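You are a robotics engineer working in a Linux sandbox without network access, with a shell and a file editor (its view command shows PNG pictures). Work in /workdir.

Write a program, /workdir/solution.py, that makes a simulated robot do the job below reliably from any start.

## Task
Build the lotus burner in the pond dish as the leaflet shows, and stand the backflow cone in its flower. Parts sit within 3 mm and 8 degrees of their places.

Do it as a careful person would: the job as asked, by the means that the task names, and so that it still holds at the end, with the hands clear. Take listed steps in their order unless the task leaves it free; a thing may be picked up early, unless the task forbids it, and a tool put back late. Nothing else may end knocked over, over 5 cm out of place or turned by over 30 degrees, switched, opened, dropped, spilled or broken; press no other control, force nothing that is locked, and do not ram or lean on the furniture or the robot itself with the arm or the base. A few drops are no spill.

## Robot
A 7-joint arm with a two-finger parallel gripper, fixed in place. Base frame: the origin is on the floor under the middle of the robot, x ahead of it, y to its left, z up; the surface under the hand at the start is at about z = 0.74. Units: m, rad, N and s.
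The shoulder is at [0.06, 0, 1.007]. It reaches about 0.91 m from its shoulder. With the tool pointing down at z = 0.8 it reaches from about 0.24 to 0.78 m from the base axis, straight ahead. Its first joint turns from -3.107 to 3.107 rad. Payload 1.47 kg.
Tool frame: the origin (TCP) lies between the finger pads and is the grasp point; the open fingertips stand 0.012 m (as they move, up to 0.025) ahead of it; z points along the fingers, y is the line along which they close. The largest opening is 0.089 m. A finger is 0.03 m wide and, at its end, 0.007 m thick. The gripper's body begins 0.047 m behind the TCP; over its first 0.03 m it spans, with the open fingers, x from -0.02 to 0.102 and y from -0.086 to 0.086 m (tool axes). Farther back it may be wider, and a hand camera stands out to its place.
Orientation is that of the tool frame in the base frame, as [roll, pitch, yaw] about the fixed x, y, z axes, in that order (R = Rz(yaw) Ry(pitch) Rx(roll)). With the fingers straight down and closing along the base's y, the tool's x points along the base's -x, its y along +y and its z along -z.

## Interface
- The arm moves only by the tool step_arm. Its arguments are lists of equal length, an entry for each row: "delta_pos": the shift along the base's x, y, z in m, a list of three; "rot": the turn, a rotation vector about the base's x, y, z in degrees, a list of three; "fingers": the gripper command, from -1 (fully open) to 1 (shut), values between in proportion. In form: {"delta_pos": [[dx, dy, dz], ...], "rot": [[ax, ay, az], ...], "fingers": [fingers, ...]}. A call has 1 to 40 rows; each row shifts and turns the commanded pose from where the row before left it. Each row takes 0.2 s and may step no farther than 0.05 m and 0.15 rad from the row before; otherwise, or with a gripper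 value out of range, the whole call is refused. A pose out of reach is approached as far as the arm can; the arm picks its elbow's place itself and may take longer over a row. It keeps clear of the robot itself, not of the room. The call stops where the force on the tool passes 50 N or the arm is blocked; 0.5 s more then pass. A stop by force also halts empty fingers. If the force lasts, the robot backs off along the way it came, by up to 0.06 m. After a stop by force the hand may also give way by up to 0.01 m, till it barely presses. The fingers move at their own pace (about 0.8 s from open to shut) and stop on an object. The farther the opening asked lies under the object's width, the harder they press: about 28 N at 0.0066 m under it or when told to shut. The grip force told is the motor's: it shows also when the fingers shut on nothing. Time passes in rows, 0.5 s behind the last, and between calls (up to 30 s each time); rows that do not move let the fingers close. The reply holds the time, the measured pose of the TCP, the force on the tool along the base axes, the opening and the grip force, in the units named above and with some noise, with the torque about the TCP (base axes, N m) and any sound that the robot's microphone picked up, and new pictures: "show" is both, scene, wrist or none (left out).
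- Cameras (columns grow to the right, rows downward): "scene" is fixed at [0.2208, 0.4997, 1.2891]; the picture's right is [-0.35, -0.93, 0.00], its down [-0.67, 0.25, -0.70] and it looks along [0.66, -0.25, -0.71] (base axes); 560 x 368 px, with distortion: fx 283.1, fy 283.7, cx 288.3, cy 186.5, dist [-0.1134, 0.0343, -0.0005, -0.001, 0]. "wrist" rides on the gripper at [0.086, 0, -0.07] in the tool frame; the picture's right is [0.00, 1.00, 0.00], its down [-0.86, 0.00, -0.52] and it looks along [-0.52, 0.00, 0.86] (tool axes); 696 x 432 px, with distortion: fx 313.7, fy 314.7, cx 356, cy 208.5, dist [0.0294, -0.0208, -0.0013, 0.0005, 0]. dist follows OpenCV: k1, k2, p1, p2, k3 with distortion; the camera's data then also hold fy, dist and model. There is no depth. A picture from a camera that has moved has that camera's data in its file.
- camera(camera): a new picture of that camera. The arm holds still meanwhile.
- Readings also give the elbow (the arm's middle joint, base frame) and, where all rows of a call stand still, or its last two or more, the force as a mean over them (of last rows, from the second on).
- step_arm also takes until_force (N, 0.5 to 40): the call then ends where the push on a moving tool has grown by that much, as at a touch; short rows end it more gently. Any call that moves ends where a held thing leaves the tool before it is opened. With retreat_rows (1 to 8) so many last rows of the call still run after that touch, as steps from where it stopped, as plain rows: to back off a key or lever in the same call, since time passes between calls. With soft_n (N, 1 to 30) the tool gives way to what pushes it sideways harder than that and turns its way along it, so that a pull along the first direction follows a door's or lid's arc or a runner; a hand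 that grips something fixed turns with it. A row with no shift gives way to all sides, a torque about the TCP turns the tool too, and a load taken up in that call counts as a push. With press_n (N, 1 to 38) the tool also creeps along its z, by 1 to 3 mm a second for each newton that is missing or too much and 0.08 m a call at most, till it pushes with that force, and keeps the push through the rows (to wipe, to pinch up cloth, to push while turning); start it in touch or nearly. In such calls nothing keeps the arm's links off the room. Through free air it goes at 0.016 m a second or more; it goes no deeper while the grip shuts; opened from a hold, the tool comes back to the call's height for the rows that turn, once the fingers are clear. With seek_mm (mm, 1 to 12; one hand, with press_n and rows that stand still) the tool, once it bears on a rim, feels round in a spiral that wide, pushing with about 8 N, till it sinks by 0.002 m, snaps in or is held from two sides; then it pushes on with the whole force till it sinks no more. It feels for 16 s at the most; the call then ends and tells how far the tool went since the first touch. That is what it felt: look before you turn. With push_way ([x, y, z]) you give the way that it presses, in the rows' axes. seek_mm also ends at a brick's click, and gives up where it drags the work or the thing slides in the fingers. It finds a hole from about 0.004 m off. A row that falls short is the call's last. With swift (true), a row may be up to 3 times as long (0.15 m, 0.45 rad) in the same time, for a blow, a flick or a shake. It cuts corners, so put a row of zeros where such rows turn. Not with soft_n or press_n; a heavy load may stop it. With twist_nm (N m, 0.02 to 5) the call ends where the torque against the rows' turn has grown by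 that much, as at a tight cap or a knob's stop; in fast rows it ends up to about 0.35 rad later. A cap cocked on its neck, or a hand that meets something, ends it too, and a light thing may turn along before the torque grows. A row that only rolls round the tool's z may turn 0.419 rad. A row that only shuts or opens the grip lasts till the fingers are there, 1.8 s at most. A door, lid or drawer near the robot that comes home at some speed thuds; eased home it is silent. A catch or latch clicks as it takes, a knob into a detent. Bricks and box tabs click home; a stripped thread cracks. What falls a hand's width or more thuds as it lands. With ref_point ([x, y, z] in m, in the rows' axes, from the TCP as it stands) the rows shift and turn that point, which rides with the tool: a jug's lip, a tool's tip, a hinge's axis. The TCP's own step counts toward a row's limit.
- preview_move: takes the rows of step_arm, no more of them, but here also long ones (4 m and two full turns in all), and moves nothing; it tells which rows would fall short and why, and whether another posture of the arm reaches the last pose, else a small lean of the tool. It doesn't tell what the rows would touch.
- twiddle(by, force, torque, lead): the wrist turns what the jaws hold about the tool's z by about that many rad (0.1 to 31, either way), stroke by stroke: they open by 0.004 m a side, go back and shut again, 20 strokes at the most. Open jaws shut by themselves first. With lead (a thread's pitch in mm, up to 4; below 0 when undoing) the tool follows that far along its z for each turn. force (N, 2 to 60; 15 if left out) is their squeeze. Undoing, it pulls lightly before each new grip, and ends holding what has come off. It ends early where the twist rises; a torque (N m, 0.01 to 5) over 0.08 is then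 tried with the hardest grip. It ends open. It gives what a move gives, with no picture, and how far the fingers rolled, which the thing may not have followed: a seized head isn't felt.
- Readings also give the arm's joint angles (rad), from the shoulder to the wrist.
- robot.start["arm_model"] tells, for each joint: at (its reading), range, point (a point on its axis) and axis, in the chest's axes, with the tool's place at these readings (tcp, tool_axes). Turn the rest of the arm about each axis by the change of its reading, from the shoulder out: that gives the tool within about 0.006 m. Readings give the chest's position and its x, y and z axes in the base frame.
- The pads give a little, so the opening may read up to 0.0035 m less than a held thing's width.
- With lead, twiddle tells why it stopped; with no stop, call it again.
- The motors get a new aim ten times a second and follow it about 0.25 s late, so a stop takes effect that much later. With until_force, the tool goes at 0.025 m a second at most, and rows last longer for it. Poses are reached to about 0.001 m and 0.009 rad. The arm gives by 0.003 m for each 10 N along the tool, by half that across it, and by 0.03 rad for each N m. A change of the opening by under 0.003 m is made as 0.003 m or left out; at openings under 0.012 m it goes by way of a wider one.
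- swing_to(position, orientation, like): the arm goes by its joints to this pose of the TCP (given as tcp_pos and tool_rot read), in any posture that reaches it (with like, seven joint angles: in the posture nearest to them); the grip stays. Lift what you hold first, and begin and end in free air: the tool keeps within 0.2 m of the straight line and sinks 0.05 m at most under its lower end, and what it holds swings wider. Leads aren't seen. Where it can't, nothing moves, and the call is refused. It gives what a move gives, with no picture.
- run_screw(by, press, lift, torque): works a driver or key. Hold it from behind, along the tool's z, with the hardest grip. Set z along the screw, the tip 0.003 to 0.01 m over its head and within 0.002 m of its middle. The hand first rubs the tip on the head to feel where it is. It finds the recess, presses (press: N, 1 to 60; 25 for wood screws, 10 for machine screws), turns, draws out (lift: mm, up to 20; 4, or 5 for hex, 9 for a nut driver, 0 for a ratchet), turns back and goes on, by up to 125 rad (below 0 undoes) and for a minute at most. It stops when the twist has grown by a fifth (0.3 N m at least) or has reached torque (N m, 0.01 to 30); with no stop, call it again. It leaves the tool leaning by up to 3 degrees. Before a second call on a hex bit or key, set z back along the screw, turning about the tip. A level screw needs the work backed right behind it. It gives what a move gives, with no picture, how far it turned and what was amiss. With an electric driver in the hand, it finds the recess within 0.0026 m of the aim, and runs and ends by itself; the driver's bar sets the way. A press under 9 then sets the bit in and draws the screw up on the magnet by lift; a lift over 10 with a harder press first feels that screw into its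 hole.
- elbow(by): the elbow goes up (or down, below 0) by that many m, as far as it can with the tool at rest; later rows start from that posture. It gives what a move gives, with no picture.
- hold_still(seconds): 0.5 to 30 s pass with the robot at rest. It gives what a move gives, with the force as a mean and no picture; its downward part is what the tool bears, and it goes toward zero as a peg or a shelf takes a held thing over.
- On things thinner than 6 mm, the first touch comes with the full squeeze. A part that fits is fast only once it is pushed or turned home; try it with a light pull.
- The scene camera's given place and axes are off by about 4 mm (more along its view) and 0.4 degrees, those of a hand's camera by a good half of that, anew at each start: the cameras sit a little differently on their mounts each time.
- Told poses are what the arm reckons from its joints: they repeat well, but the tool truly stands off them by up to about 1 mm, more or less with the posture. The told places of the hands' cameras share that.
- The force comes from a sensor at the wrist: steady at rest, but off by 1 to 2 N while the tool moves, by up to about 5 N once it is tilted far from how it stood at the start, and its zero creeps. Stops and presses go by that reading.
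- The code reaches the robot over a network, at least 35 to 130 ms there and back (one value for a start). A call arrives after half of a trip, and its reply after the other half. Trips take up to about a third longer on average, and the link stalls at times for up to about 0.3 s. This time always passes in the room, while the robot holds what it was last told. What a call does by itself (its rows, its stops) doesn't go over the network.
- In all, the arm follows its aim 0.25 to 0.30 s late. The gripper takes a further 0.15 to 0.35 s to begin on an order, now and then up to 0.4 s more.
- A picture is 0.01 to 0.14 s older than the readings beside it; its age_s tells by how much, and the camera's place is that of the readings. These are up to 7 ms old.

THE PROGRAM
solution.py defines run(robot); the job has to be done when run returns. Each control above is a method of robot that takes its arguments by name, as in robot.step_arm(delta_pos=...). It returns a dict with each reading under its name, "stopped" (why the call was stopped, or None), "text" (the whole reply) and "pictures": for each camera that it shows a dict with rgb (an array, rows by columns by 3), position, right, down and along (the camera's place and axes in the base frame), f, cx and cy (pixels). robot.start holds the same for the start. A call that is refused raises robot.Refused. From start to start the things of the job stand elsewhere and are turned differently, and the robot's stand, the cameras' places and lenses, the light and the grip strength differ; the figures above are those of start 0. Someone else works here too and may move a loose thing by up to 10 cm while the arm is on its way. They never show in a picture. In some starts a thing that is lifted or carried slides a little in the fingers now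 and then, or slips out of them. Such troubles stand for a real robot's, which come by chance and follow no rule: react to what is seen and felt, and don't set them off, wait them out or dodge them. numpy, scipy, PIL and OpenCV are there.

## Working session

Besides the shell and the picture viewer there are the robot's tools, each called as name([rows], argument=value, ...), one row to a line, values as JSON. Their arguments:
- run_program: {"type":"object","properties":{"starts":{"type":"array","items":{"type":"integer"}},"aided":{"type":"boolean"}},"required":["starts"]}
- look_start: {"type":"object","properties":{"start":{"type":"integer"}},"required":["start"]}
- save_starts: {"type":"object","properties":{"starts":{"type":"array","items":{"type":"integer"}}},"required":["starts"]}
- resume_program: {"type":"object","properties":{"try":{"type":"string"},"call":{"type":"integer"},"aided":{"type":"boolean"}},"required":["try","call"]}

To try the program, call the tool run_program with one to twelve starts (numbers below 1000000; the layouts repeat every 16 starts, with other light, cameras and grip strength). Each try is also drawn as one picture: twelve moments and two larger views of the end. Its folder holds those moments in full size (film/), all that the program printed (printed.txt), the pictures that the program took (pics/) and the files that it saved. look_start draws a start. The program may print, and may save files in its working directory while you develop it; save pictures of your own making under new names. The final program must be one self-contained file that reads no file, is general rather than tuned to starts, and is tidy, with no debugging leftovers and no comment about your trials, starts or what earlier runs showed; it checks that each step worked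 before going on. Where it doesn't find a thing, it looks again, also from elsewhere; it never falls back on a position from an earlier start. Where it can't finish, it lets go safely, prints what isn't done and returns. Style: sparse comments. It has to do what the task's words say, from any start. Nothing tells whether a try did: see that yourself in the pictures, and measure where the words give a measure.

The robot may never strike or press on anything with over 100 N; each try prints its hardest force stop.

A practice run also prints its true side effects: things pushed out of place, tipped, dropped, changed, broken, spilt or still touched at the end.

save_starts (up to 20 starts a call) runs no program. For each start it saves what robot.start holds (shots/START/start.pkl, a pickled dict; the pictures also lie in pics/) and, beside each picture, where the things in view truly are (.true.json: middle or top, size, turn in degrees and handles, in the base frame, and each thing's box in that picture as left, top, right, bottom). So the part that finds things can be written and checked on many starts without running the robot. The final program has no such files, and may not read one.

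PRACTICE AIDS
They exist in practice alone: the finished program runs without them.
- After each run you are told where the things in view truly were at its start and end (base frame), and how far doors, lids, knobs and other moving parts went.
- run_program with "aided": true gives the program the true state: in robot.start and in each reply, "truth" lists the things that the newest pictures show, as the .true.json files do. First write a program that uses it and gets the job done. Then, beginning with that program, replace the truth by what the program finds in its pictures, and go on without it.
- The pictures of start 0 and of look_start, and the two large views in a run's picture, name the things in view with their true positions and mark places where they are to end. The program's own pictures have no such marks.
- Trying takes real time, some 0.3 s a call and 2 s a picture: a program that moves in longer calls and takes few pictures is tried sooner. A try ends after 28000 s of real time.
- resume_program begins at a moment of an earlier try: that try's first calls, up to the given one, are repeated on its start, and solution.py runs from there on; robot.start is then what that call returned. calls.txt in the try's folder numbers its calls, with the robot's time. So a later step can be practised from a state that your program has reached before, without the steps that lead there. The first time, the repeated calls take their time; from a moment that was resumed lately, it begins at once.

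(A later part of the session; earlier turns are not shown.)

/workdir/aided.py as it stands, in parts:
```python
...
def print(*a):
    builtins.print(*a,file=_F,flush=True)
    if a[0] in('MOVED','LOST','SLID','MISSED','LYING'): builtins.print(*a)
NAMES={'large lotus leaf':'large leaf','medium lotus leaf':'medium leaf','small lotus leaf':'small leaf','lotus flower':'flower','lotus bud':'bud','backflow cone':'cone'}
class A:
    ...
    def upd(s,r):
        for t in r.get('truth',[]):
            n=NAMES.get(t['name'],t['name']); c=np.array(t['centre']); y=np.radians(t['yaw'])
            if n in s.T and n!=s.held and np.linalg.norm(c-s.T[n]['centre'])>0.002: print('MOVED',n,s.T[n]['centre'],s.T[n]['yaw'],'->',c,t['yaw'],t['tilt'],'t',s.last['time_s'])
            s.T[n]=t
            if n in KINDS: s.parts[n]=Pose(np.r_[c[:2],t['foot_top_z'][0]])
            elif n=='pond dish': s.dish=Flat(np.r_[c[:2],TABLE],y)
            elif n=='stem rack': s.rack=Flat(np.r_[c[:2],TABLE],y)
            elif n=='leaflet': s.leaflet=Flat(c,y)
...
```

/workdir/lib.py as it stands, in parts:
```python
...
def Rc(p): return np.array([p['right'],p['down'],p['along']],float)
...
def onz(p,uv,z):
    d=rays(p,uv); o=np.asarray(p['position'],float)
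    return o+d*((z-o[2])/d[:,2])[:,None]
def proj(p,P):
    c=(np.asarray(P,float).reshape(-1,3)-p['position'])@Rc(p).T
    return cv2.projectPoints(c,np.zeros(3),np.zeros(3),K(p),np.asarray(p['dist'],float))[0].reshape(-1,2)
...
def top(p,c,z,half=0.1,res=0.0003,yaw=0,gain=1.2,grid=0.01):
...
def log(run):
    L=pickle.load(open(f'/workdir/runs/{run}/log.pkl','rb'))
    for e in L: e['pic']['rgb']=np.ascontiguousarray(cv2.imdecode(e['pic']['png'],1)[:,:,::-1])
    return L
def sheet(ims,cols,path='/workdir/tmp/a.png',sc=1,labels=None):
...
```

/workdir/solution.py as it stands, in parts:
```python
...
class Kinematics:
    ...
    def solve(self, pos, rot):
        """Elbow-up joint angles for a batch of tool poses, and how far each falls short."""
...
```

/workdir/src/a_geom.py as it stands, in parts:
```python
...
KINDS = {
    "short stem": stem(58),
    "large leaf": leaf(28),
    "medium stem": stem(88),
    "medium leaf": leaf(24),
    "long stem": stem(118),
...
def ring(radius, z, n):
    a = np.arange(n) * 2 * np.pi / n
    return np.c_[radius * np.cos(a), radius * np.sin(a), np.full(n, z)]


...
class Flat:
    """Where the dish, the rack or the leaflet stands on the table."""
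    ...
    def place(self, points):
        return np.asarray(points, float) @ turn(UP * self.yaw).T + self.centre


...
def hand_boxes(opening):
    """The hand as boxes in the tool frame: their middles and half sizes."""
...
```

```bash
cd /workdir
cat > dev.py <<'E'
import sys,glob,pickle,numpy as np,cv2,importlib.util
from lib import sheet,log
import lib
def load(files=('a_geom','b_see','c_things')):
    import types,os
    m=types.ModuleType('sol'); sys.modules['sol']=m
    for f in files:
        p=f'/workdir/src/{f}.py'
        if os.path.exists(p): exec(compile(open(p).read(),p,'exec'),m.__dict__)
    return m
RUNS=['009_start0']+sorted(p.split('/')[-2] for p in glob.glob('/workdir/runs/01[01]_*/log.pkl'))
NAMES={'large lotus leaf':'large leaf','medium lotus leaf':'medium leaf','small lotus leaf':'small leaf','lotus flower':'flower','lotus bud':'bud','backflow cone':'cone','pond dish':'dish','stem rack':'rack'}
def truth(e): return {NAMES.get(t['name'],t['name']):t for t in e['truth']}
E
cat > c1.py <<'E'
from dev import *
S=load(['a_geom'])
def hull(p,P):
    c=(P-p['position'])@lib.Rc(p).T
    if c[:,2].min()<0.02: return None
    if np.abs(c[:,:2]/c[:,2:]).max()>2: return None
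    return cv2.convexHull(lib.proj(p,P).astype(np.float32))[:,0].round().astype(np.int32)
CL=['table','hand','dish','brass','fish','stem','rack','dark','green','yellow','pink','hub','cone','paper','gold']
out={c:[] for c in CL}; tabs=[]
for run in RUNS:
    tt=[]
    for e in log(run):
        p=e['pic']; T=truth(e); L=[]
        if any(t['tilt']>3 for t in T.values()): continue
        def add(c,P,er=3,bias=0): L.append((np.linalg.norm(P.mean(0)-p['position'])+bias,c,P,er))
        for n,t in T.items():
            c=np.r_[t['centre'][:2],t['foot_top_z'][0]]; F=S.Flat(c,np.radians(t['yaw']))
            if n in S.KINDS:
                for i,pc in enumerate(S.KINDS[n].pieces):
                    cl='stem' if 'stem' in n else {'large leaf':'dark','medium leaf':'green','small leaf':'yellow','cone':'cone'}.get(n) or ('pink' if i==len(S.KINDS[n].pieces)-1 else 'hub')
                    add(cl,np.vstack([S.ring(r,z,24) for r,z in pc])+c)
                if n=='flower': add('gold',S.ring(0.012,0.028,24)+c,0,-0.02)
            elif n=='dish':
                add('dish',np.vstack([S.ring(.095,.028,48),S.ring(.08,0,48)])+c,5,1)
                for k in S.SOCKETS: add('brass',F.place(np.vstack([S.ring(.009,.016,16),S.ring(.009,.034,16)])+np.r_[k,0]),2,0.02)
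                add('fish',F.place(S.ring(.016,.016,16)+[-.02,-.055,0]),0,0.5)
            elif n=='rack': add('rack',F.place([[x,y,z] for x in(-.115,.115) for y in(-.03,.03) for z in(0,.02)]),5,1)
            elif n=='leaflet':
                for a in np.arange(-.21,.2,.03):
                  for b in np.arange(0,.28,.03): add('paper',F.place([[x,-.096+s*.5,s*.866] for x in(a,a+.03) for s in(b,b+.03)]),0,1)
        m,h=S.hand_boxes(e['opening'])
        for a,b in list(zip(m,h))[6:]:
            add('hand',(a+b*np.array([[x,y,z] for x in(-1,1) for y in(-1,1) for z in(-1,1)]))@e['rot'].T+e['pos'],4,-0.0)
        lab=np.zeros((432,696),np.uint8)
        v,u=np.mgrid[0:432:4,0:696:4]; W=lib.onz(p,np.c_[u.ravel(),v.ravel()],.74); ok=((W[:,0]>.36)&(W[:,0]<.85)&(np.abs(W[:,1]-.05)<.5)).reshape(u.shape)
        lab[cv2.resize(ok.astype(np.uint8),(696,432),interpolation=0)==0]=255; lab[340:]=255
        for d,c,P,er in sorted(L,key=lambda x:-x[0]):
            H=hull(p,P)
            if H is None: continue
            k=np.zeros_like(lab); cv2.fillConvexPoly(k,H,1)
            lab[cv2.dilate(k,np.ones((11,11)))>0]=255 if c!='paper' else CL.index(c)
            lab[cv2.erode(k,np.ones((2*er+1,2*er+1)))>0]=CL.index(c)
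        im=cv2.GaussianBlur(p['rgb'].astype(np.float32),(0,0),0.8)
        if (lab==0).sum()<5000: continue
        tab=np.median(im[lab==0],0); tt.append(tab)
        for i,c in enumerate(CL):
            px=im[lab==i]
            if len(px): out[c].append(np.c_[px[np.random.randint(len(px),size=min(len(px),200))],np.tile(tab,(min(len(px),200),1))])
    tt=np.array(tt); r=np.log(tt[:,[0,2]]/tt[:,1:2]); print(run,np.median(tt,0).round(),tt[:,1].min().round(),tt[:,1].max().round(),np.median(r,0).round(2),r.std(0).round(3))
pickle.dump({c:np.vstack(v) for c,v in out.items()},open('tmp/col.pkl','wb'))
E
python c1.py; python - <<'E'
from dev import *
D=pickle.load(open('tmp/col.pkl','rb')); ims=[];labs=[]
for c,X in D.items():
    f=np.log((X[:,:3]+6)/(X[:,3:]+6)); a,b,l=f[:,0]-f[:,1],f[:,2]-f[:,1],f[:,1]
    row=[]
    for y,rng in[(b,[-.8,1.2]),(l,[-2.6,1.4])]:
        h=np.histogram2d(y,a,bins=160,range=[rng,[-1.2,.8]])[0][::-1]; h=(np.log1p(h)/np.log1p(h.max())*255).astype(np.uint8); h=cv2.applyColorMap(h,cv2.COLORMAP_HOT)[:,:,::-1].copy()
        for g in np.arange(-1.2,.81,.4): h[:,min(159,int((g+1.2)*80))]=(0,70,0) if abs(g)>.01 else (0,200,255)
        z=int((rng[1])/(rng[1]-rng[0])*160); h[z]=(0,200,255); h[::32]=np.maximum(h[::32],(0,70,0))
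        row.append(h)
    ims.append(np.hstack(row)); labs.append(c)
sheet(ims,4,'tmp/a.png',1.3,labs)
E
```

```text
009_start0 [126.  97.  65.] 77.0 120.0 [ 0.26 -0.4 ] [0.01  0.026]
010_start1 [147. 110.  71.] 92.0 126.0 [ 0.29 -0.44] [0.011 0.023]
010_start11 [141. 108.  72.] 91.0 127.0 [ 0.26 -0.41] [0.015 0.039]
010_start14 [145.  99.  61.] 87.0 112.0 [ 0.38 -0.49] [0.011 0.029]
010_start2 [119.  92.  61.] 75.0 104.0 [ 0.26 -0.4 ] [0.013 0.028]
010_start4 [142. 109.  74.] 82.0 132.0 [ 0.26 -0.39] [0.015 0.028]
010_start5 [125.  92.  60.] 79.0 109.0 [ 0.31 -0.42] [0.011 0.03 ]
011_start10 [141.  98.  61.] 78.0 113.0 [ 0.35 -0.45] [0.012 0.03 ]
011_start12 [140. 102.  71.] 86.0 114.0 [ 0.31 -0.37] [0.009 0.027]
011_start13 [138. 103.  66.] 87.0 117.0 [ 0.3  -0.45] [0.009 0.026]
011_start15 [115.  87.  61.] 73.0 101.0 [ 0.27 -0.37] [0.012 0.028]
011_start17 [136.  97.  61.] 80.0 113.0 [ 0.33 -0.45] [0.012 0.029]
011_start20 [151. 107.  68.] 89.0 133.0 [ 0.35 -0.44] [0.014 0.027]
011_start3 [138.  98.  65.] 85.0 120.0 [ 0.33 -0.41] [0.017 0.032]
011_start30 [120.  86.  57.] 73.0 102.0 [ 0.32 -0.42] [0.009 0.023]
011_start6 [145. 108.  70.] 99.0 127.0 [ 0.3  -0.43] [0.007 0.018]
011_start7 [120.  84.  53.] 67.0 100.0 [ 0.35 -0.45] [0.011 0.032]
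011_start8 [150. 115.  75.] 88.0 149.0 [ 0.26 -0.42] [0.011 0.032]
011_start9 [144. 107.  73.] 83.0 131.0 [ 0.3 -0.4] [0.013 0.029]
```

View /workdir/tmp/a.png

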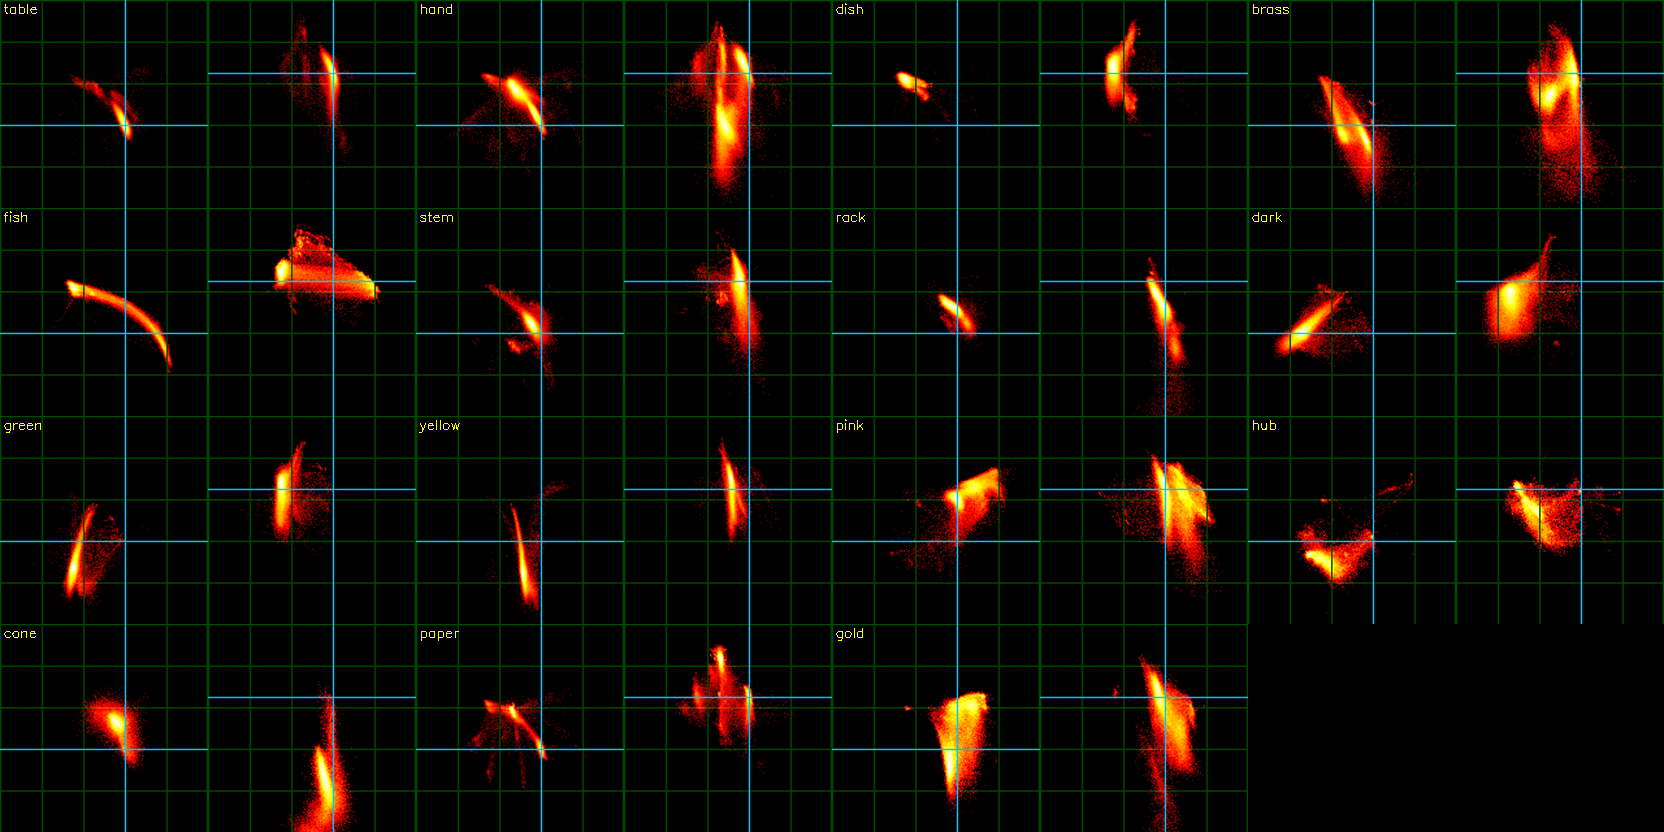

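```bash
cd /workdir && python - <<'E'
from dev import *
D=pickle.load(open('tmp/col.pkl','rb')); ims=[];labs=[]
for c,X in D.items():
    rgb=(X[:,:3]/X[:,3:]*np.array([1.35,1,0.66])/1.35).astype(np.float32)
    h,s,v=cv2.cvtColor(rgb[None],cv2.COLOR_RGB2HSV)[0].T; h=(h+90)%360-90
    row=[]
    for y,rng in[(s,[0,1]),(v,[0,2])]:
        H=np.histogram2d(y,h,bins=[100,180],range=[rng,[-90,270]])[0][::-1]; H=(np.log1p(H)/np.log1p(H.max())*255).astype(np.uint8); H=cv2.applyColorMap(H,cv2.COLORMAP_HOT)[:,:,::-1].copy()
        H[:,::15]=np.maximum(H[:,::15],(0,70,0)); H[::20]=np.maximum(H[::20],(0,70,0)); H[:,45]=(0,200,255)
        row.append(H)
    ims.append(np.vstack(row)); labs.append(c)
    print(c.ljust(7),'h',np.percentile(h,[3,15,50,85,97]).round(),'s',np.percentile(s,[3,15,50,85,97]).round(2),'v',np.percentile(v,[3,15,50,85,97]).round(2))
sheet(ims,5,'tmp/a.png',1.6,labs)
E
```

```text
table   h [27. 28. 30. 31. 31.] s [0.38 0.45 0.51 0.54 0.56] v [0.65 0.86 1.   1.13 1.25]
hand    h [-14.  22.  30.  44. 220.] s [0.02 0.05 0.19 0.43 0.51] v [0.13 0.22 0.34 1.16 1.34]
dish    h [140. 181. 192. 198. 201.] s [0.07 0.16 0.23 0.28 0.3 ] v [0.44 0.68 0.86 1.03 1.34]
brass   h [ 35.  37.  44.  69. 153.] s [0.14 0.3  0.47 0.59 0.76] v [0.16 0.37 0.56 0.96 1.25]
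fish    h [ 11.  16. 171. 197. 201.] s [0.03 0.14 0.25 0.65 0.73] v [0.74 0.85 1.03 1.38 1.67]
stem    h [28. 31. 33. 35. 46.] s [0.3  0.36 0.42 0.47 0.54] v [0.37 0.59 0.86 1.09 1.3 ]
rack    h [14. 17. 19. 21. 24.] s [0.21 0.26 0.34 0.43 0.59] v [0.26 0.48 0.61 0.75 0.84]
dark    h [102. 115. 121. 127. 133.] s [0.17 0.28 0.36 0.41 0.47] v [0.27 0.37 0.53 0.65 0.79]
green   h [70. 81. 84. 86. 89.] s [0.24 0.41 0.5  0.56 0.61] v [0.38 0.52 0.74 0.91 1.08]
yellow  h [42. 46. 48. 49. 50.] s [0.34 0.51 0.58 0.65 0.7 ] v [0.45 0.61 0.89 1.1  1.26]
pink    h [-23. -18.  -9.   4.  19.] s [0.21 0.26 0.35 0.46 0.51] v [0.42 0.64 0.96 1.28 1.56]
hub     h [ 33.  62.  80.  97. 106.] s [0.35 0.43 0.48 0.54 0.61] v [0.25 0.34 0.49 0.69 0.82]
cone    h [ 4. 16. 22. 28. 35.] s [0.24 0.31 0.42 0.57 0.73] v [0.01 0.07 0.14 0.21 0.42]
paper   h [-33.  28.  31. 122. 225.] s [0.01 0.02 0.1  0.51 0.54] v [0.52 0.77 1.15 1.66 1.82]
gold    h [-13.  -4.  22.  38.  40.] s [0.23 0.32 0.45 0.59 0.67] v [0.27 0.48 0.8  1.1  1.29]
```

View /workdir/tmp/a.png

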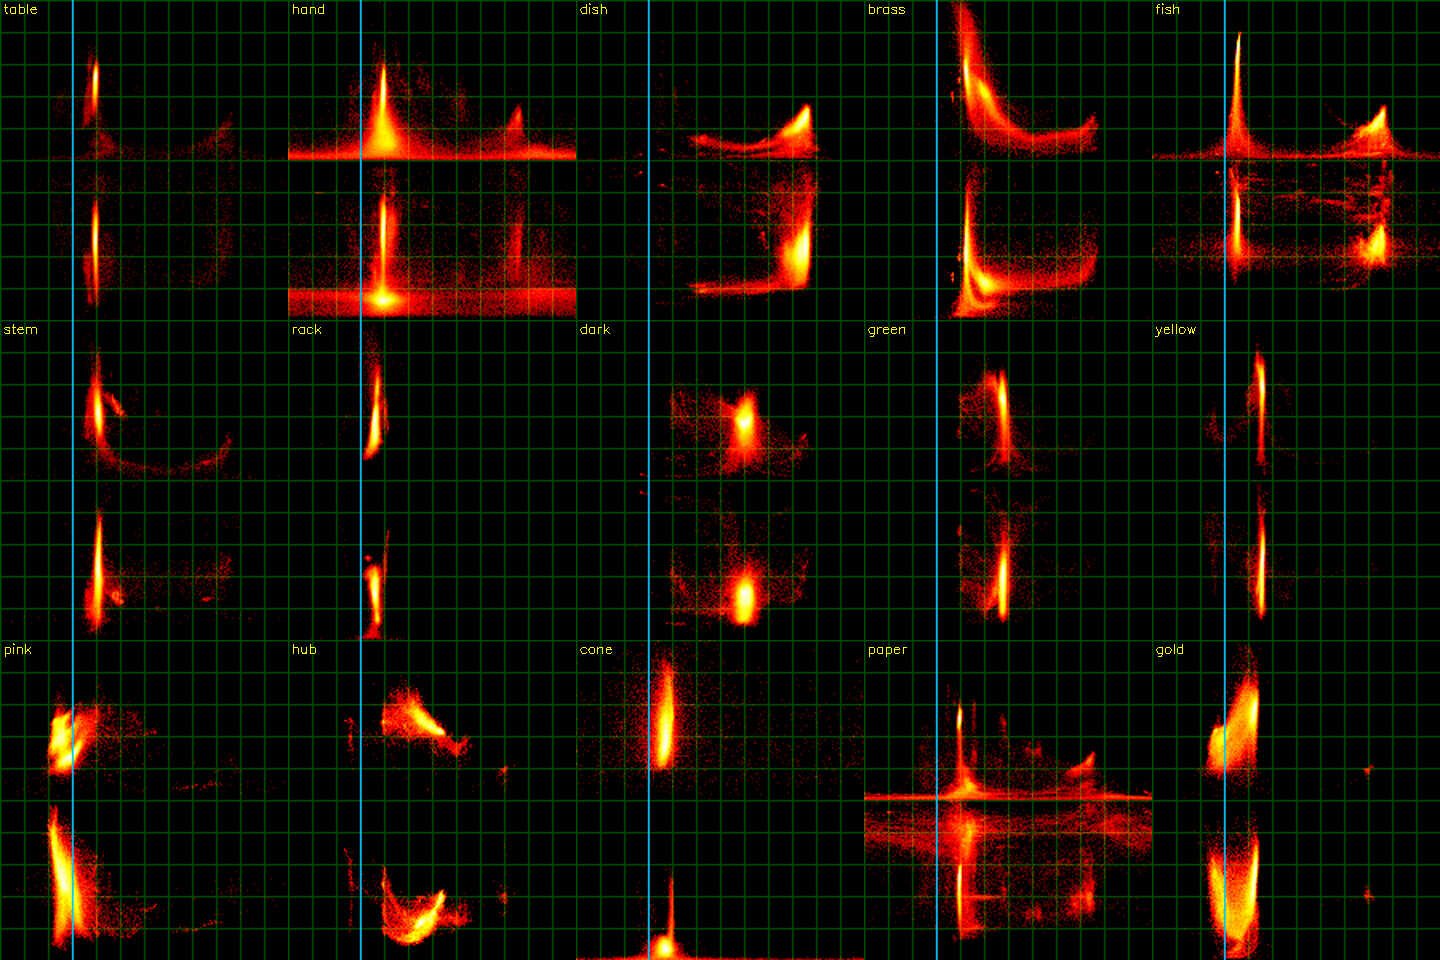

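```bash
cd /workdir && cp src/a_geom.py old_geom.py && cat > src/a_geom.py <<'E'
"""Build the lotus burner in the pond dish and stand the backflow cone in its flower."""
from dataclasses import dataclass, field
from itertools import permutations, product

import cv2
import numpy as np
from scipy.spatial.transform import Rotation

UP = np.array([0.0, 0.0, 1.0])
FLIP = np.diag([1.0, -1.0, -1.0])
MM = 0.001
TABLE = 0.74
SHOULDER = np.array([0.06, 0.0, 1.007])
FULL_OPEN = 0.089


# Geometry

def norm(v):
    return np.linalg.norm(v, axis=-1)


def unit(v):
    return v / np.maximum(norm(v)[..., None], 1e-12)


def wrap(a):
    return (a + np.pi) % (2 * np.pi) - np.pi


def turn(vector):
    return Rotation.from_rotvec(vector).as_matrix()


def turn_between(a, b):
    return Rotation.from_matrix(b @ np.swapaxes(a, -1, -2)).as_rotvec()


def angle_between(a, b):
    return np.arccos(np.clip(a @ b, -1, 1))


def swing_between(a, b):
    """The smallest turn that takes one direction to another."""
    side = np.cross(a, b)
    if norm(side) < 1e-9:
        side = np.cross(a, [0.6, 0.8, 0.1])
    return turn(unit(side) * angle_between(a, b))


def azimuth(p):
    return np.arctan2(p[..., 1] - SHOULDER[1], p[..., 0] - SHOULDER[0])


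def hand_frame(yaw, lean):
    """Fingers down, the camera on the side of yaw, the fingertips leaning that way."""
    return turn(np.multiply.outer(yaw, UP)) @ turn(np.multiply.outer(lean, [0, -1, 0])) @ FLIP


def ring(radius, z, n=32):
    a = np.arange(n) * 2 * np.pi / n
    return np.c_[radius * np.cos(a), radius * np.sin(a), z + np.zeros(n)]


def box(xs, ys, zs):
    return np.array(list(product(xs, ys, zs)), float)


@dataclass
class Pose:
    """A frame. That of a part lies in the middle of its foot, with z along its axis."""
    pos: np.ndarray
    rot: np.ndarray = field(default_factory=lambda: np.eye(3))

    @property
    def axis(self):
        return self.rot[:, 2]

    @property
    def tilt(self):
        return angle_between(self.axis, UP)

    def at(self, height):
        return self.pos + self.axis * height

    def place(self, points):
        return np.asarray(points, float) @ self.rot.T + self.pos

    def inverse(self):
        return Pose(-self.rot.T @ self.pos, self.rot.T)

    def shifted(self, shift):
        return Pose(self.pos + shift, self.rot)

    def turned(self, rot, pivot):
        return Pose(pivot + rot @ (self.pos - pivot), rot @ self.rot)

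    def __matmul__(self, other):
        return Pose(self.place(other.pos), self.rot @ other.rot)


def standing(xy, yaw=0.0, z=TABLE):
    return Pose(np.array([xy[0], xy[1], z]), turn(UP * yaw))
E
cat > src/b_see.py <<'E'


# Pictures

# Hue, saturation and value of each material, in a picture that is balanced on the table's wood.
COLOURS = {
    "wood": (24, 33, 0.30, 0.75, 0.35, 3), "bamboo": (31.3, 50, 0.20, 0.56, 0.28, 3),
    "rack": (4, 25, 0.14, 0.60, 0.18, 0.95), "glaze": (135, 225, 0.06, 1, 0.25, 3),
    "brass": (30, 100, 0.22, 1.1, 0.08, 3), "fish": (4, 22, 0.30, 1.1, 0.6, 3),
    "dark green": (102, 150, 0.14, 1, 0.12, 3), "green": (65, 100, 0.22, 1, 0.15, 3),
    "yellow": (41, 60, 0.28, 1, 0.22, 3), "stalk": (50, 130, 0.24, 1, 0.10, 1.3),
    "pink": (-45, 14, 0.16, 0.8, 0.22, 3), "gold": (26, 50, 0.36, 1, 0.28, 3),
    "black": (-100, 280, -1, 2, -1, 0.30), "paper": (-100, 280, -1, 0.17, 0.95, 3),
    "hand": (-100, 280, -1, 0.33, -1, 0.55),
}
WOOD = np.array([1.0, 0.74, 0.49], np.float32)
OPPONENT = np.array([[0.25, 0.35, 0.15], [1.3, -1.3, 0.0], [0.0, 1.0, -1.0]], np.float32)


@dataclass
class Piece:
    """A convex piece of a thing. It is solid, an inlay or a hole in a solid, or a dark node round it."""
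    colour: str
    points: np.ndarray
    role: str = "solid"
    weight: float = 1.0


class View:
    def __init__(self, picture, mount=None):
        self.camera = Pose(np.array(picture["position"]), np.array([picture[k] for k in ("right", "down", "along")]).T)
        if mount is not None:
            self.camera = self.camera @ mount
        self.focal = np.array([picture["f"], picture.get("fy", picture["f"])])
        self.centre = np.array([picture["cx"], picture["cy"]])
        self.dist = np.array(picture.get("dist", np.zeros(5)), float)
        rgb = cv2.GaussianBlur(np.asarray(picture["rgb"], np.float32) / 255, (0, 0), 0.7)
        self.size = np.array(rgb.shape[1::-1])
        balanced = rgb * (WOOD / self.wood_colour(rgb))
        self.hsv = cv2.cvtColor(balanced, cv2.COLOR_RGB2HSV)
        self.hsv[..., 0] = (self.hsv[..., 0] + 90) % 360 - 90
        self.tones = balanced @ OPPONENT.T
        self.maps = {}
        self.covers = {}

    @staticmethod
    def wood_colour(rgb):
        pixels = rgb[::6, ::6].reshape(-1, 3) + 0.01
        ratios = np.log(pixels[:, ::2] / pixels[:, 1:2])
        middle = np.array([0.3, -0.41])
        for width in (0.16, 0.09, 0.06):
            like = (norm((ratios - middle) * [1, 0.6]) < width) & (pixels[:, 1] > 0.15)
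            if like.sum() < 30:
                return WOOD * 0.53
            middle = np.median(ratios[like], 0)
        return np.median(pixels[like] - 0.01, 0).astype(np.float32)

    def likeness(self, colour):
        if colour not in self.maps:
            low, high = np.array(COLOURS[colour], np.float32).reshape(3, 2).T
            soft = np.array([3 if colour in ("wood", "bamboo") else 6, 0.08, 0.12], np.float32)
            grade = np.clip(np.minimum(self.hsv - low, high - self.hsv) / soft + 0.5, 0, 1)
            self.maps[colour] = grade[..., 0] * grade[..., 1] * grade[..., 2]
        return self.maps[colour]

    def project(self, points):
        local = (points - self.camera.pos) @ self.camera.rot
        flat = local[..., :2] / np.maximum(local[..., 2:], 0.005)
        x, y = np.moveaxis(flat, -1, 0)
        k1, k2, p1, p2, _ = self.dist
        r2 = x * x + y * y
        capped = np.minimum(r2, 2.0)
        skew = np.stack([2 * p1 * x * y + p2 * (r2 + 2 * x * x), p1 * (r2 + 2 * y * y) + 2 * p2 * x * y], -1)
        bent = flat * (1 + k1 * capped + k2 * capped ** 2)[..., None] + skew * (r2 < 2)[..., None]
        return bent * self.focal + self.centre

    def on_level(self, px, z):
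        matrix = np.array([[self.focal[0], 0, self.centre[0]], [0, self.focal[1], self.centre[1]], [0, 0, 1]])
        flat = cv2.undistortPoints(np.asarray(px, float).reshape(-1, 1, 2), matrix, self.dist)[:, 0]
        rays = np.c_[flat, np.ones(len(flat))] @ self.camera.rot.T
        return self.camera.pos + rays * ((z - self.camera.pos[2]) / np.minimum(rays[:, 2], -0.02))[:, None]

    def inside(self, px, margin=3):
        return ((px >= margin) & (px <= self.size - 1 - margin)).all(-1)

    def range_to(self, points):
        return norm(points - self.camera.pos)

    def hull(self, points):
        px = self.project(points)
        order = cv2.convexHull(px.astype(np.float32), returnPoints=False)[:, 0]
        return px[order], order

    def cover(self, name, pieces, pose):
        """Notes what a thing hides in this picture."""
        self.covers[name] = []
        for piece in pieces:
            points = pose.place(piece.points)
            if piece.role == "solid" and ((points - self.camera.pos) @ self.camera.axis).max() > 0.02:
                self.covers[name].append((self.range_to(points).min(), np.round(self.hull(points)[0]).astype(np.int32)))

    def free_range(self, ignore=()):
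        """For each pixel, how far the camera sees before a known thing is in the way."""
        ranges = np.full(self.size[::-1], 9.0, np.float32)
        hulls = [hull for name, hulls in self.covers.items() if name not in ignore for hull in hulls]
        for distance, polygon in sorted(hulls, key=lambda hull: -hull[0]):
            cv2.fillConvexPoly(ranges, polygon, float(distance))
        return cv2.erode(ranges, np.ones((5, 5), np.uint8))

    def evidence(self, px, normals, colour):
        """The contrast across an outline at these pixels, and how well it fits the colour within."""
        if colour == "node":
            left, middle, right = (sample(self.hsv, px + t * normals)[..., 2] for t in (-2, 0, 2))
            contrast = (left + right - 2 * middle) / (left + right + 0.1)
            dip = np.maximum(np.minimum(left, right) - middle, 0) / (left + right + 0.1)
            return contrast, dip / (dip + 0.04)
        contrast = norm(sample(self.tones, px + normals) - sample(self.tones, px - normals))
        within, without = (sample(self.likeness(colour), px + t * normals) for t in (-2, 2))
        return contrast, contrast / (contrast + 0.05) * (0.08 + 0.92 * within * (1 - 0.75 * without))


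def sample(image, px):
    px = np.atleast_3d(px).astype(np.float32) if px.ndim == 3 else px[None].astype(np.float32)
    return cv2.remap(image, px, None, cv2.INTER_LINEAR, borderMode=cv2.BORDER_REPLICATE)


def within_polygon(polygon, px, margin):
    edges = unit(np.roll(polygon, -1, 0) - polygon)
    offsets = px[:, None] - polygon
    return (offsets[..., 0] * edges[:, 1] - offsets[..., 1] * edges[:, 0]).max(1) < margin


@dataclass
class Outline:
    """Points on the visible outline of a piece, in the thing's frame, with their normals in the picture."""
    view: View
    piece: Piece
    points: np.ndarray
    normals: np.ndarray
    weight: float


def outlines(view, pieces, pose, ranges, floor):
    placed = [pose.place(piece.points) for piece in pieces]
    hulls = [view.hull(points) for points in placed]
    distances = [view.range_to(points.mean(0)) for points in placed]
    found = []
    for i, (piece, (polygon, order)) in enumerate(zip(pieces, hulls)):
        edges = np.roll(polygon, -1, 0) - polygon
        marks = np.r_[0, np.cumsum(norm(edges))]
        if piece.weight == 0 or marks[-1] < 8:
            continue
        count = int(np.clip(marks[-1] / 3, 12, 110))
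        steps = np.interp((np.arange(count) + 0.5) / count * marks[-1], marks, np.arange(len(marks)))
        k, share = steps.astype(int), steps[:, None] % 1
        points = piece.points[order[k]] * (1 - share) + piece.points[np.roll(order, -1)[k]] * share
        normals = unit(edges[k][:, ::-1] * [1, -1]) * (-1 if piece.role == "hole" else 1)
        world = pose.place(points)
        px = view.project(world)
        keep = view.inside(px) & (world[:, 2] > floor) & (sample(ranges, px)[0] > view.range_to(world))
        if piece.role == "node":
            keep &= (unit(world - placed[i].mean(0)) * unit(view.camera.pos - world)).sum(1) > 0.1
        elif piece.role != "solid":
            keep &= unit(view.camera.pos - world) @ pose.axis > 0.4
        for j, other in enumerate(pieces):
            in_front = distances[j] < distances[i] or (other.colour == piece.colour and piece.role == "solid")
            if j != i and other.role == "solid" and in_front and piece.role in ("solid", "node") and other.colour != "glaze":
                if piece.role == "solid" or other.points[:, 2].min() > piece.points[0, 2]:
                    keep &= ~within_polygon(hulls[j][0], px, 0.5)
        if keep.any():
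            found.append(Outline(view, piece, points[keep], normals[keep], piece.weight * min(1.0, marks[-1] / 3 / count)))
    return found


def freedoms(shifts=(), turns=()):
    """The ways a pose may be off, each of one standard deviation, as rows of shift and turn."""
    return np.array([np.r_[v, 0, 0, 0] for v in shifts] + [np.r_[0, 0, 0, w] for w in turns])


@dataclass
class Fit:
    pose: Pose
    support: float = 0.0
    seen: float = 0.0
    spread: np.ndarray = None
    pivot: np.ndarray = None

    def good(self, support=0.4, seen=12):
        return self.support >= support and self.seen >= seen

    def doubt(self, point):
        """The standard deviation of a point of the thing."""
        return np.sqrt(((self.spread[:, :3] + np.cross(self.spread[:, 3:], point - self.pivot)) ** 2).sum())


def fit(views, pieces, guess, free, pivot=None, ignore=(), floor=0.0, tries=600):
    """Moves a thing's model within its freedoms until its outline lies on the edges in the pictures."""
    pivot = guess.pos if pivot is None else pivot
    ranges = [view.free_range(ignore) for view in views]
    rng = np.random.default_rng(0)

    def posed(p):
        twist = p @ free
        return guess.turned(turn(twist[3:]), pivot).shifted(twist[:3])

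    def linearised(p):
        poses = [posed(p + step) for step in np.r_[np.zeros((1, len(p))), 0.01 * np.eye(len(p))]]
        for view, depth in zip(views, ranges):
            for line in outlines(view, pieces, poses[0], depth, floor):
                px = view.project(np.array([pose.place(line.points) for pose in poses]))
                yield line, px[0], (px[1:] - px[0]) / 0.01

    def search(p):
        lines, centres = list(linearised(p)), np.zeros((1, len(p)))
        for width in (1.2, 0.45, 0.2):
            trials = np.r_[centres, centres[rng.integers(len(centres), size=tries)] + width * rng.normal(size=(tries, len(p)))]
            scores = -0.4 * ((p + trials) ** 2).sum(1)
            for line, px, slopes in lines:
                moved = px[::2] + np.tensordot(trials, slopes[:, ::2], 1)
                scores += line.weight * line.view.evidence(moved, line.normals[::2], line.piece.colour)[1].sum(1)
            centres = trials[np.argsort(-scores)[:6]]
        return p + centres[0]

    def refine(p, widths):
        along = np.arange(-7, 7.1, 0.5)[:, None]
        rows = []
        for line, px, slopes in linearised(p):
            contrast, strength = line.view.evidence(px + along[..., None] * line.normals, line.normals, line.piece.colour)
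            before, here, after = contrast[:-2], contrast[1:-1], contrast[2:]
            offsets = along[1:-1] + 0.25 * np.clip((after - before) / np.maximum(2 * here - before - after, 1e-6), -1, 1)
            peaks = strength[1:-1] * ((here >= before) & (here > after))
            rows.append((offsets.T, peaks.T, (slopes * line.normals).sum(2).T, np.full(len(px), line.weight)))
        if not rows:
            return p, Fit(posed(p), spread=free, pivot=pivot)
        offsets, peaks, slopes, weights = map(np.concatenate, zip(*rows))
        step = np.zeros(len(p))
        for width in widths:
            pull = peaks ** 2 * np.exp(-0.5 * ((offsets - (slopes @ step)[:, None]) / width) ** 2)
            pull *= (weights / (pull.sum(1) + 0.08))[:, None] / (0.5 + width ** 2)
            normal = slopes.T @ (slopes * pull.sum(1)[:, None]) + np.eye(len(p))
            step = np.linalg.solve(normal, slopes.T @ (pull * offsets).sum(1) - p)
        backing = (peaks * np.exp(-0.5 * ((offsets - (slopes @ step)[:, None]) / 1.2) ** 2)).max(1)
        spread = np.linalg.cholesky(np.linalg.inv(normal)).T @ free
        return p + step, Fit(posed(p + step), backing @ weights / weights.sum(), weights.sum(), spread, pivot + (p + step) @ free[:, :3])

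    p = np.zeros(len(free))
    if tries:
        p = search(p)
    for widths in ((3, 3, 2, 2, 1.5), (2, 1.5, 1.2, 1), (1.2, 1, 1, 1)):
        p, result = refine(p, widths)
    return result
E
cat > t1.py <<'E'
from dev import *
S=load(['a_geom','b_see'])
import time
from lib import warp
# rectified views for shape measuring
ims=[]
for run,tag in [('011_start9','survey'),('011_start9','hover short stem'),('011_start8','hover short stem'),('011_start30','post short stem')]:
    L=log(run); e=[x for x in L if x['tag']==tag]; e=e[len(e)//2]; t=truth(e)['dish']
    ims.append(lib.top(e['pic'],t['centre'],.756,half=0.11,res=0.0004,yaw=np.radians(t['yaw']))[:,:,::-1])
sheet(ims,4,'tmp/a.png',0.9)
E
python t1.py
```

```text
(no output)
```

View /workdir/tmp/a.png

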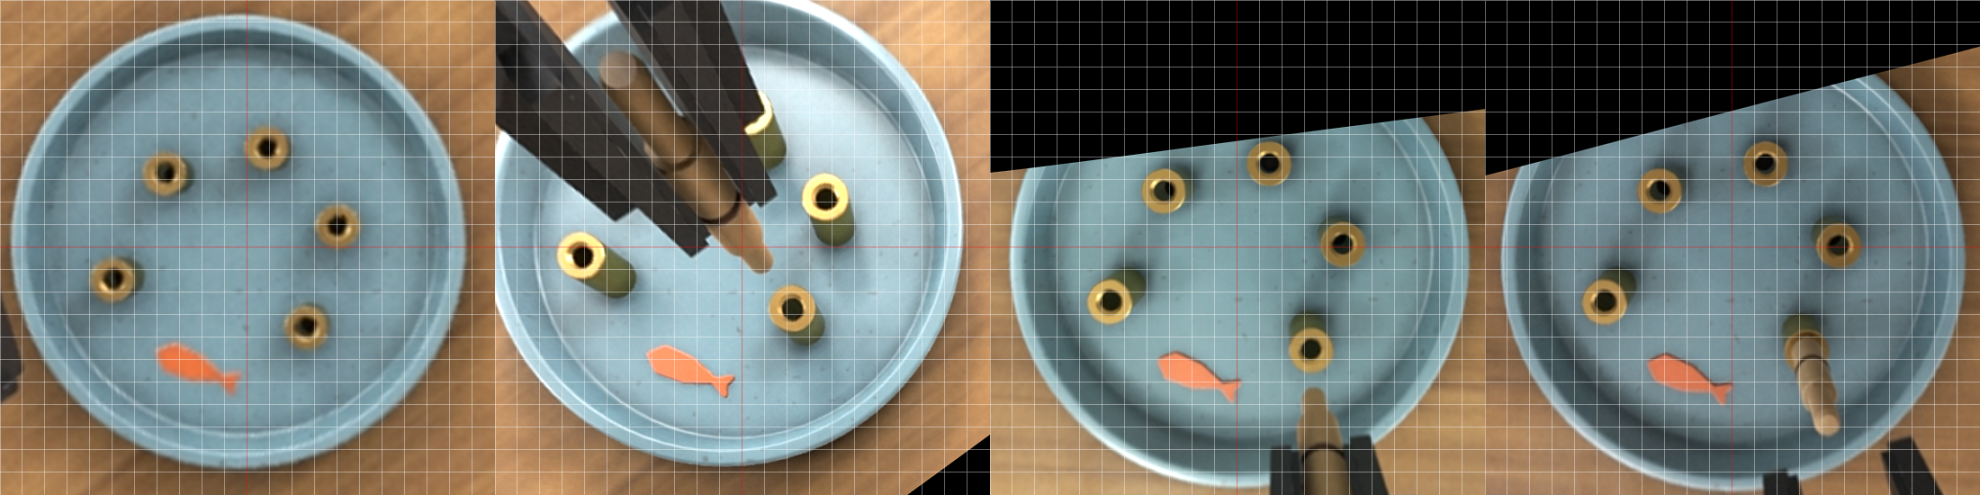

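```bash
cd /workdir && cat > t1.py <<'E'
from dev import *
ims=[];labs=[]
def crop(run,tag,name,R):
    L=log(run); e=[x for x in L if x['tag']==tag][-1]; t=truth(e)[name]; p=e['pic']
    c=np.array(t['centre']); uv=lib.proj(p,c)[0]; r=R*314/((c-p['position'])@p['along'])
    M=np.array([[190/r,0,190-190/r*uv[0]],[0,190/r,190-190/r*uv[1]]]); im=cv2.warpAffine(p['rgb'],M,(380,380),flags=cv2.INTER_CUBIC)
    ims.append(np.clip((im/255.)**0.8*1.15*255,0,255).astype(np.uint8)); labs.append(tag)
for run,tag,name,R in [('011_start8','hover large leaf','large leaf',.036),('011_start8','hover small leaf','small leaf',.03),('011_start8','open medium leaf','medium leaf',.033),('011_start9','hover medium leaf','medium leaf',.033),('011_start8','hover flower','flower',.03),
  ('011_start8','open cone','cone',.024),('011_start8','hover cone','cone',.024),('011_start8','open short stem','short stem',.03),('011_start13','hover medium stem','medium stem',.035),('011_start30','open bud','bud',.04)]: crop(run,tag,name,R)
# best side view of the bud, flower, leaf
for name,R in [('bud',.05),('bud',.05),('flower',.03),('medium leaf',.033),('cone',.025)]:
    best=[]
    for run in RUNS[7:]:
        for e in pickle.load(open(f'runs/{run}/log.pkl','rb')):
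            t=truth(e).get(name)
            if t is None or e['held']==name or t['foot_top_z'][0]>.745: continue
            p=e['pic']; d=np.array(t['centre'])-p['position']; uv=lib.proj(p,t['centre'])[0]
            if 40<uv[0]<650 and 40<uv[1]<270 and d@p['along']>0.6*np.linalg.norm(d): best.append((np.hypot(*d[:2])/np.linalg.norm(d)**1.6,run,e['tag']))
    best.sort(reverse=True); b=best[0 if labs[-1]!='x' and len(ims)!=11 else 3]; crop(b[1],b[2],name,R)
sheet(ims,5,'tmp/a.png',1,labs)
E
python t1.py
```

```text
(no output)
```

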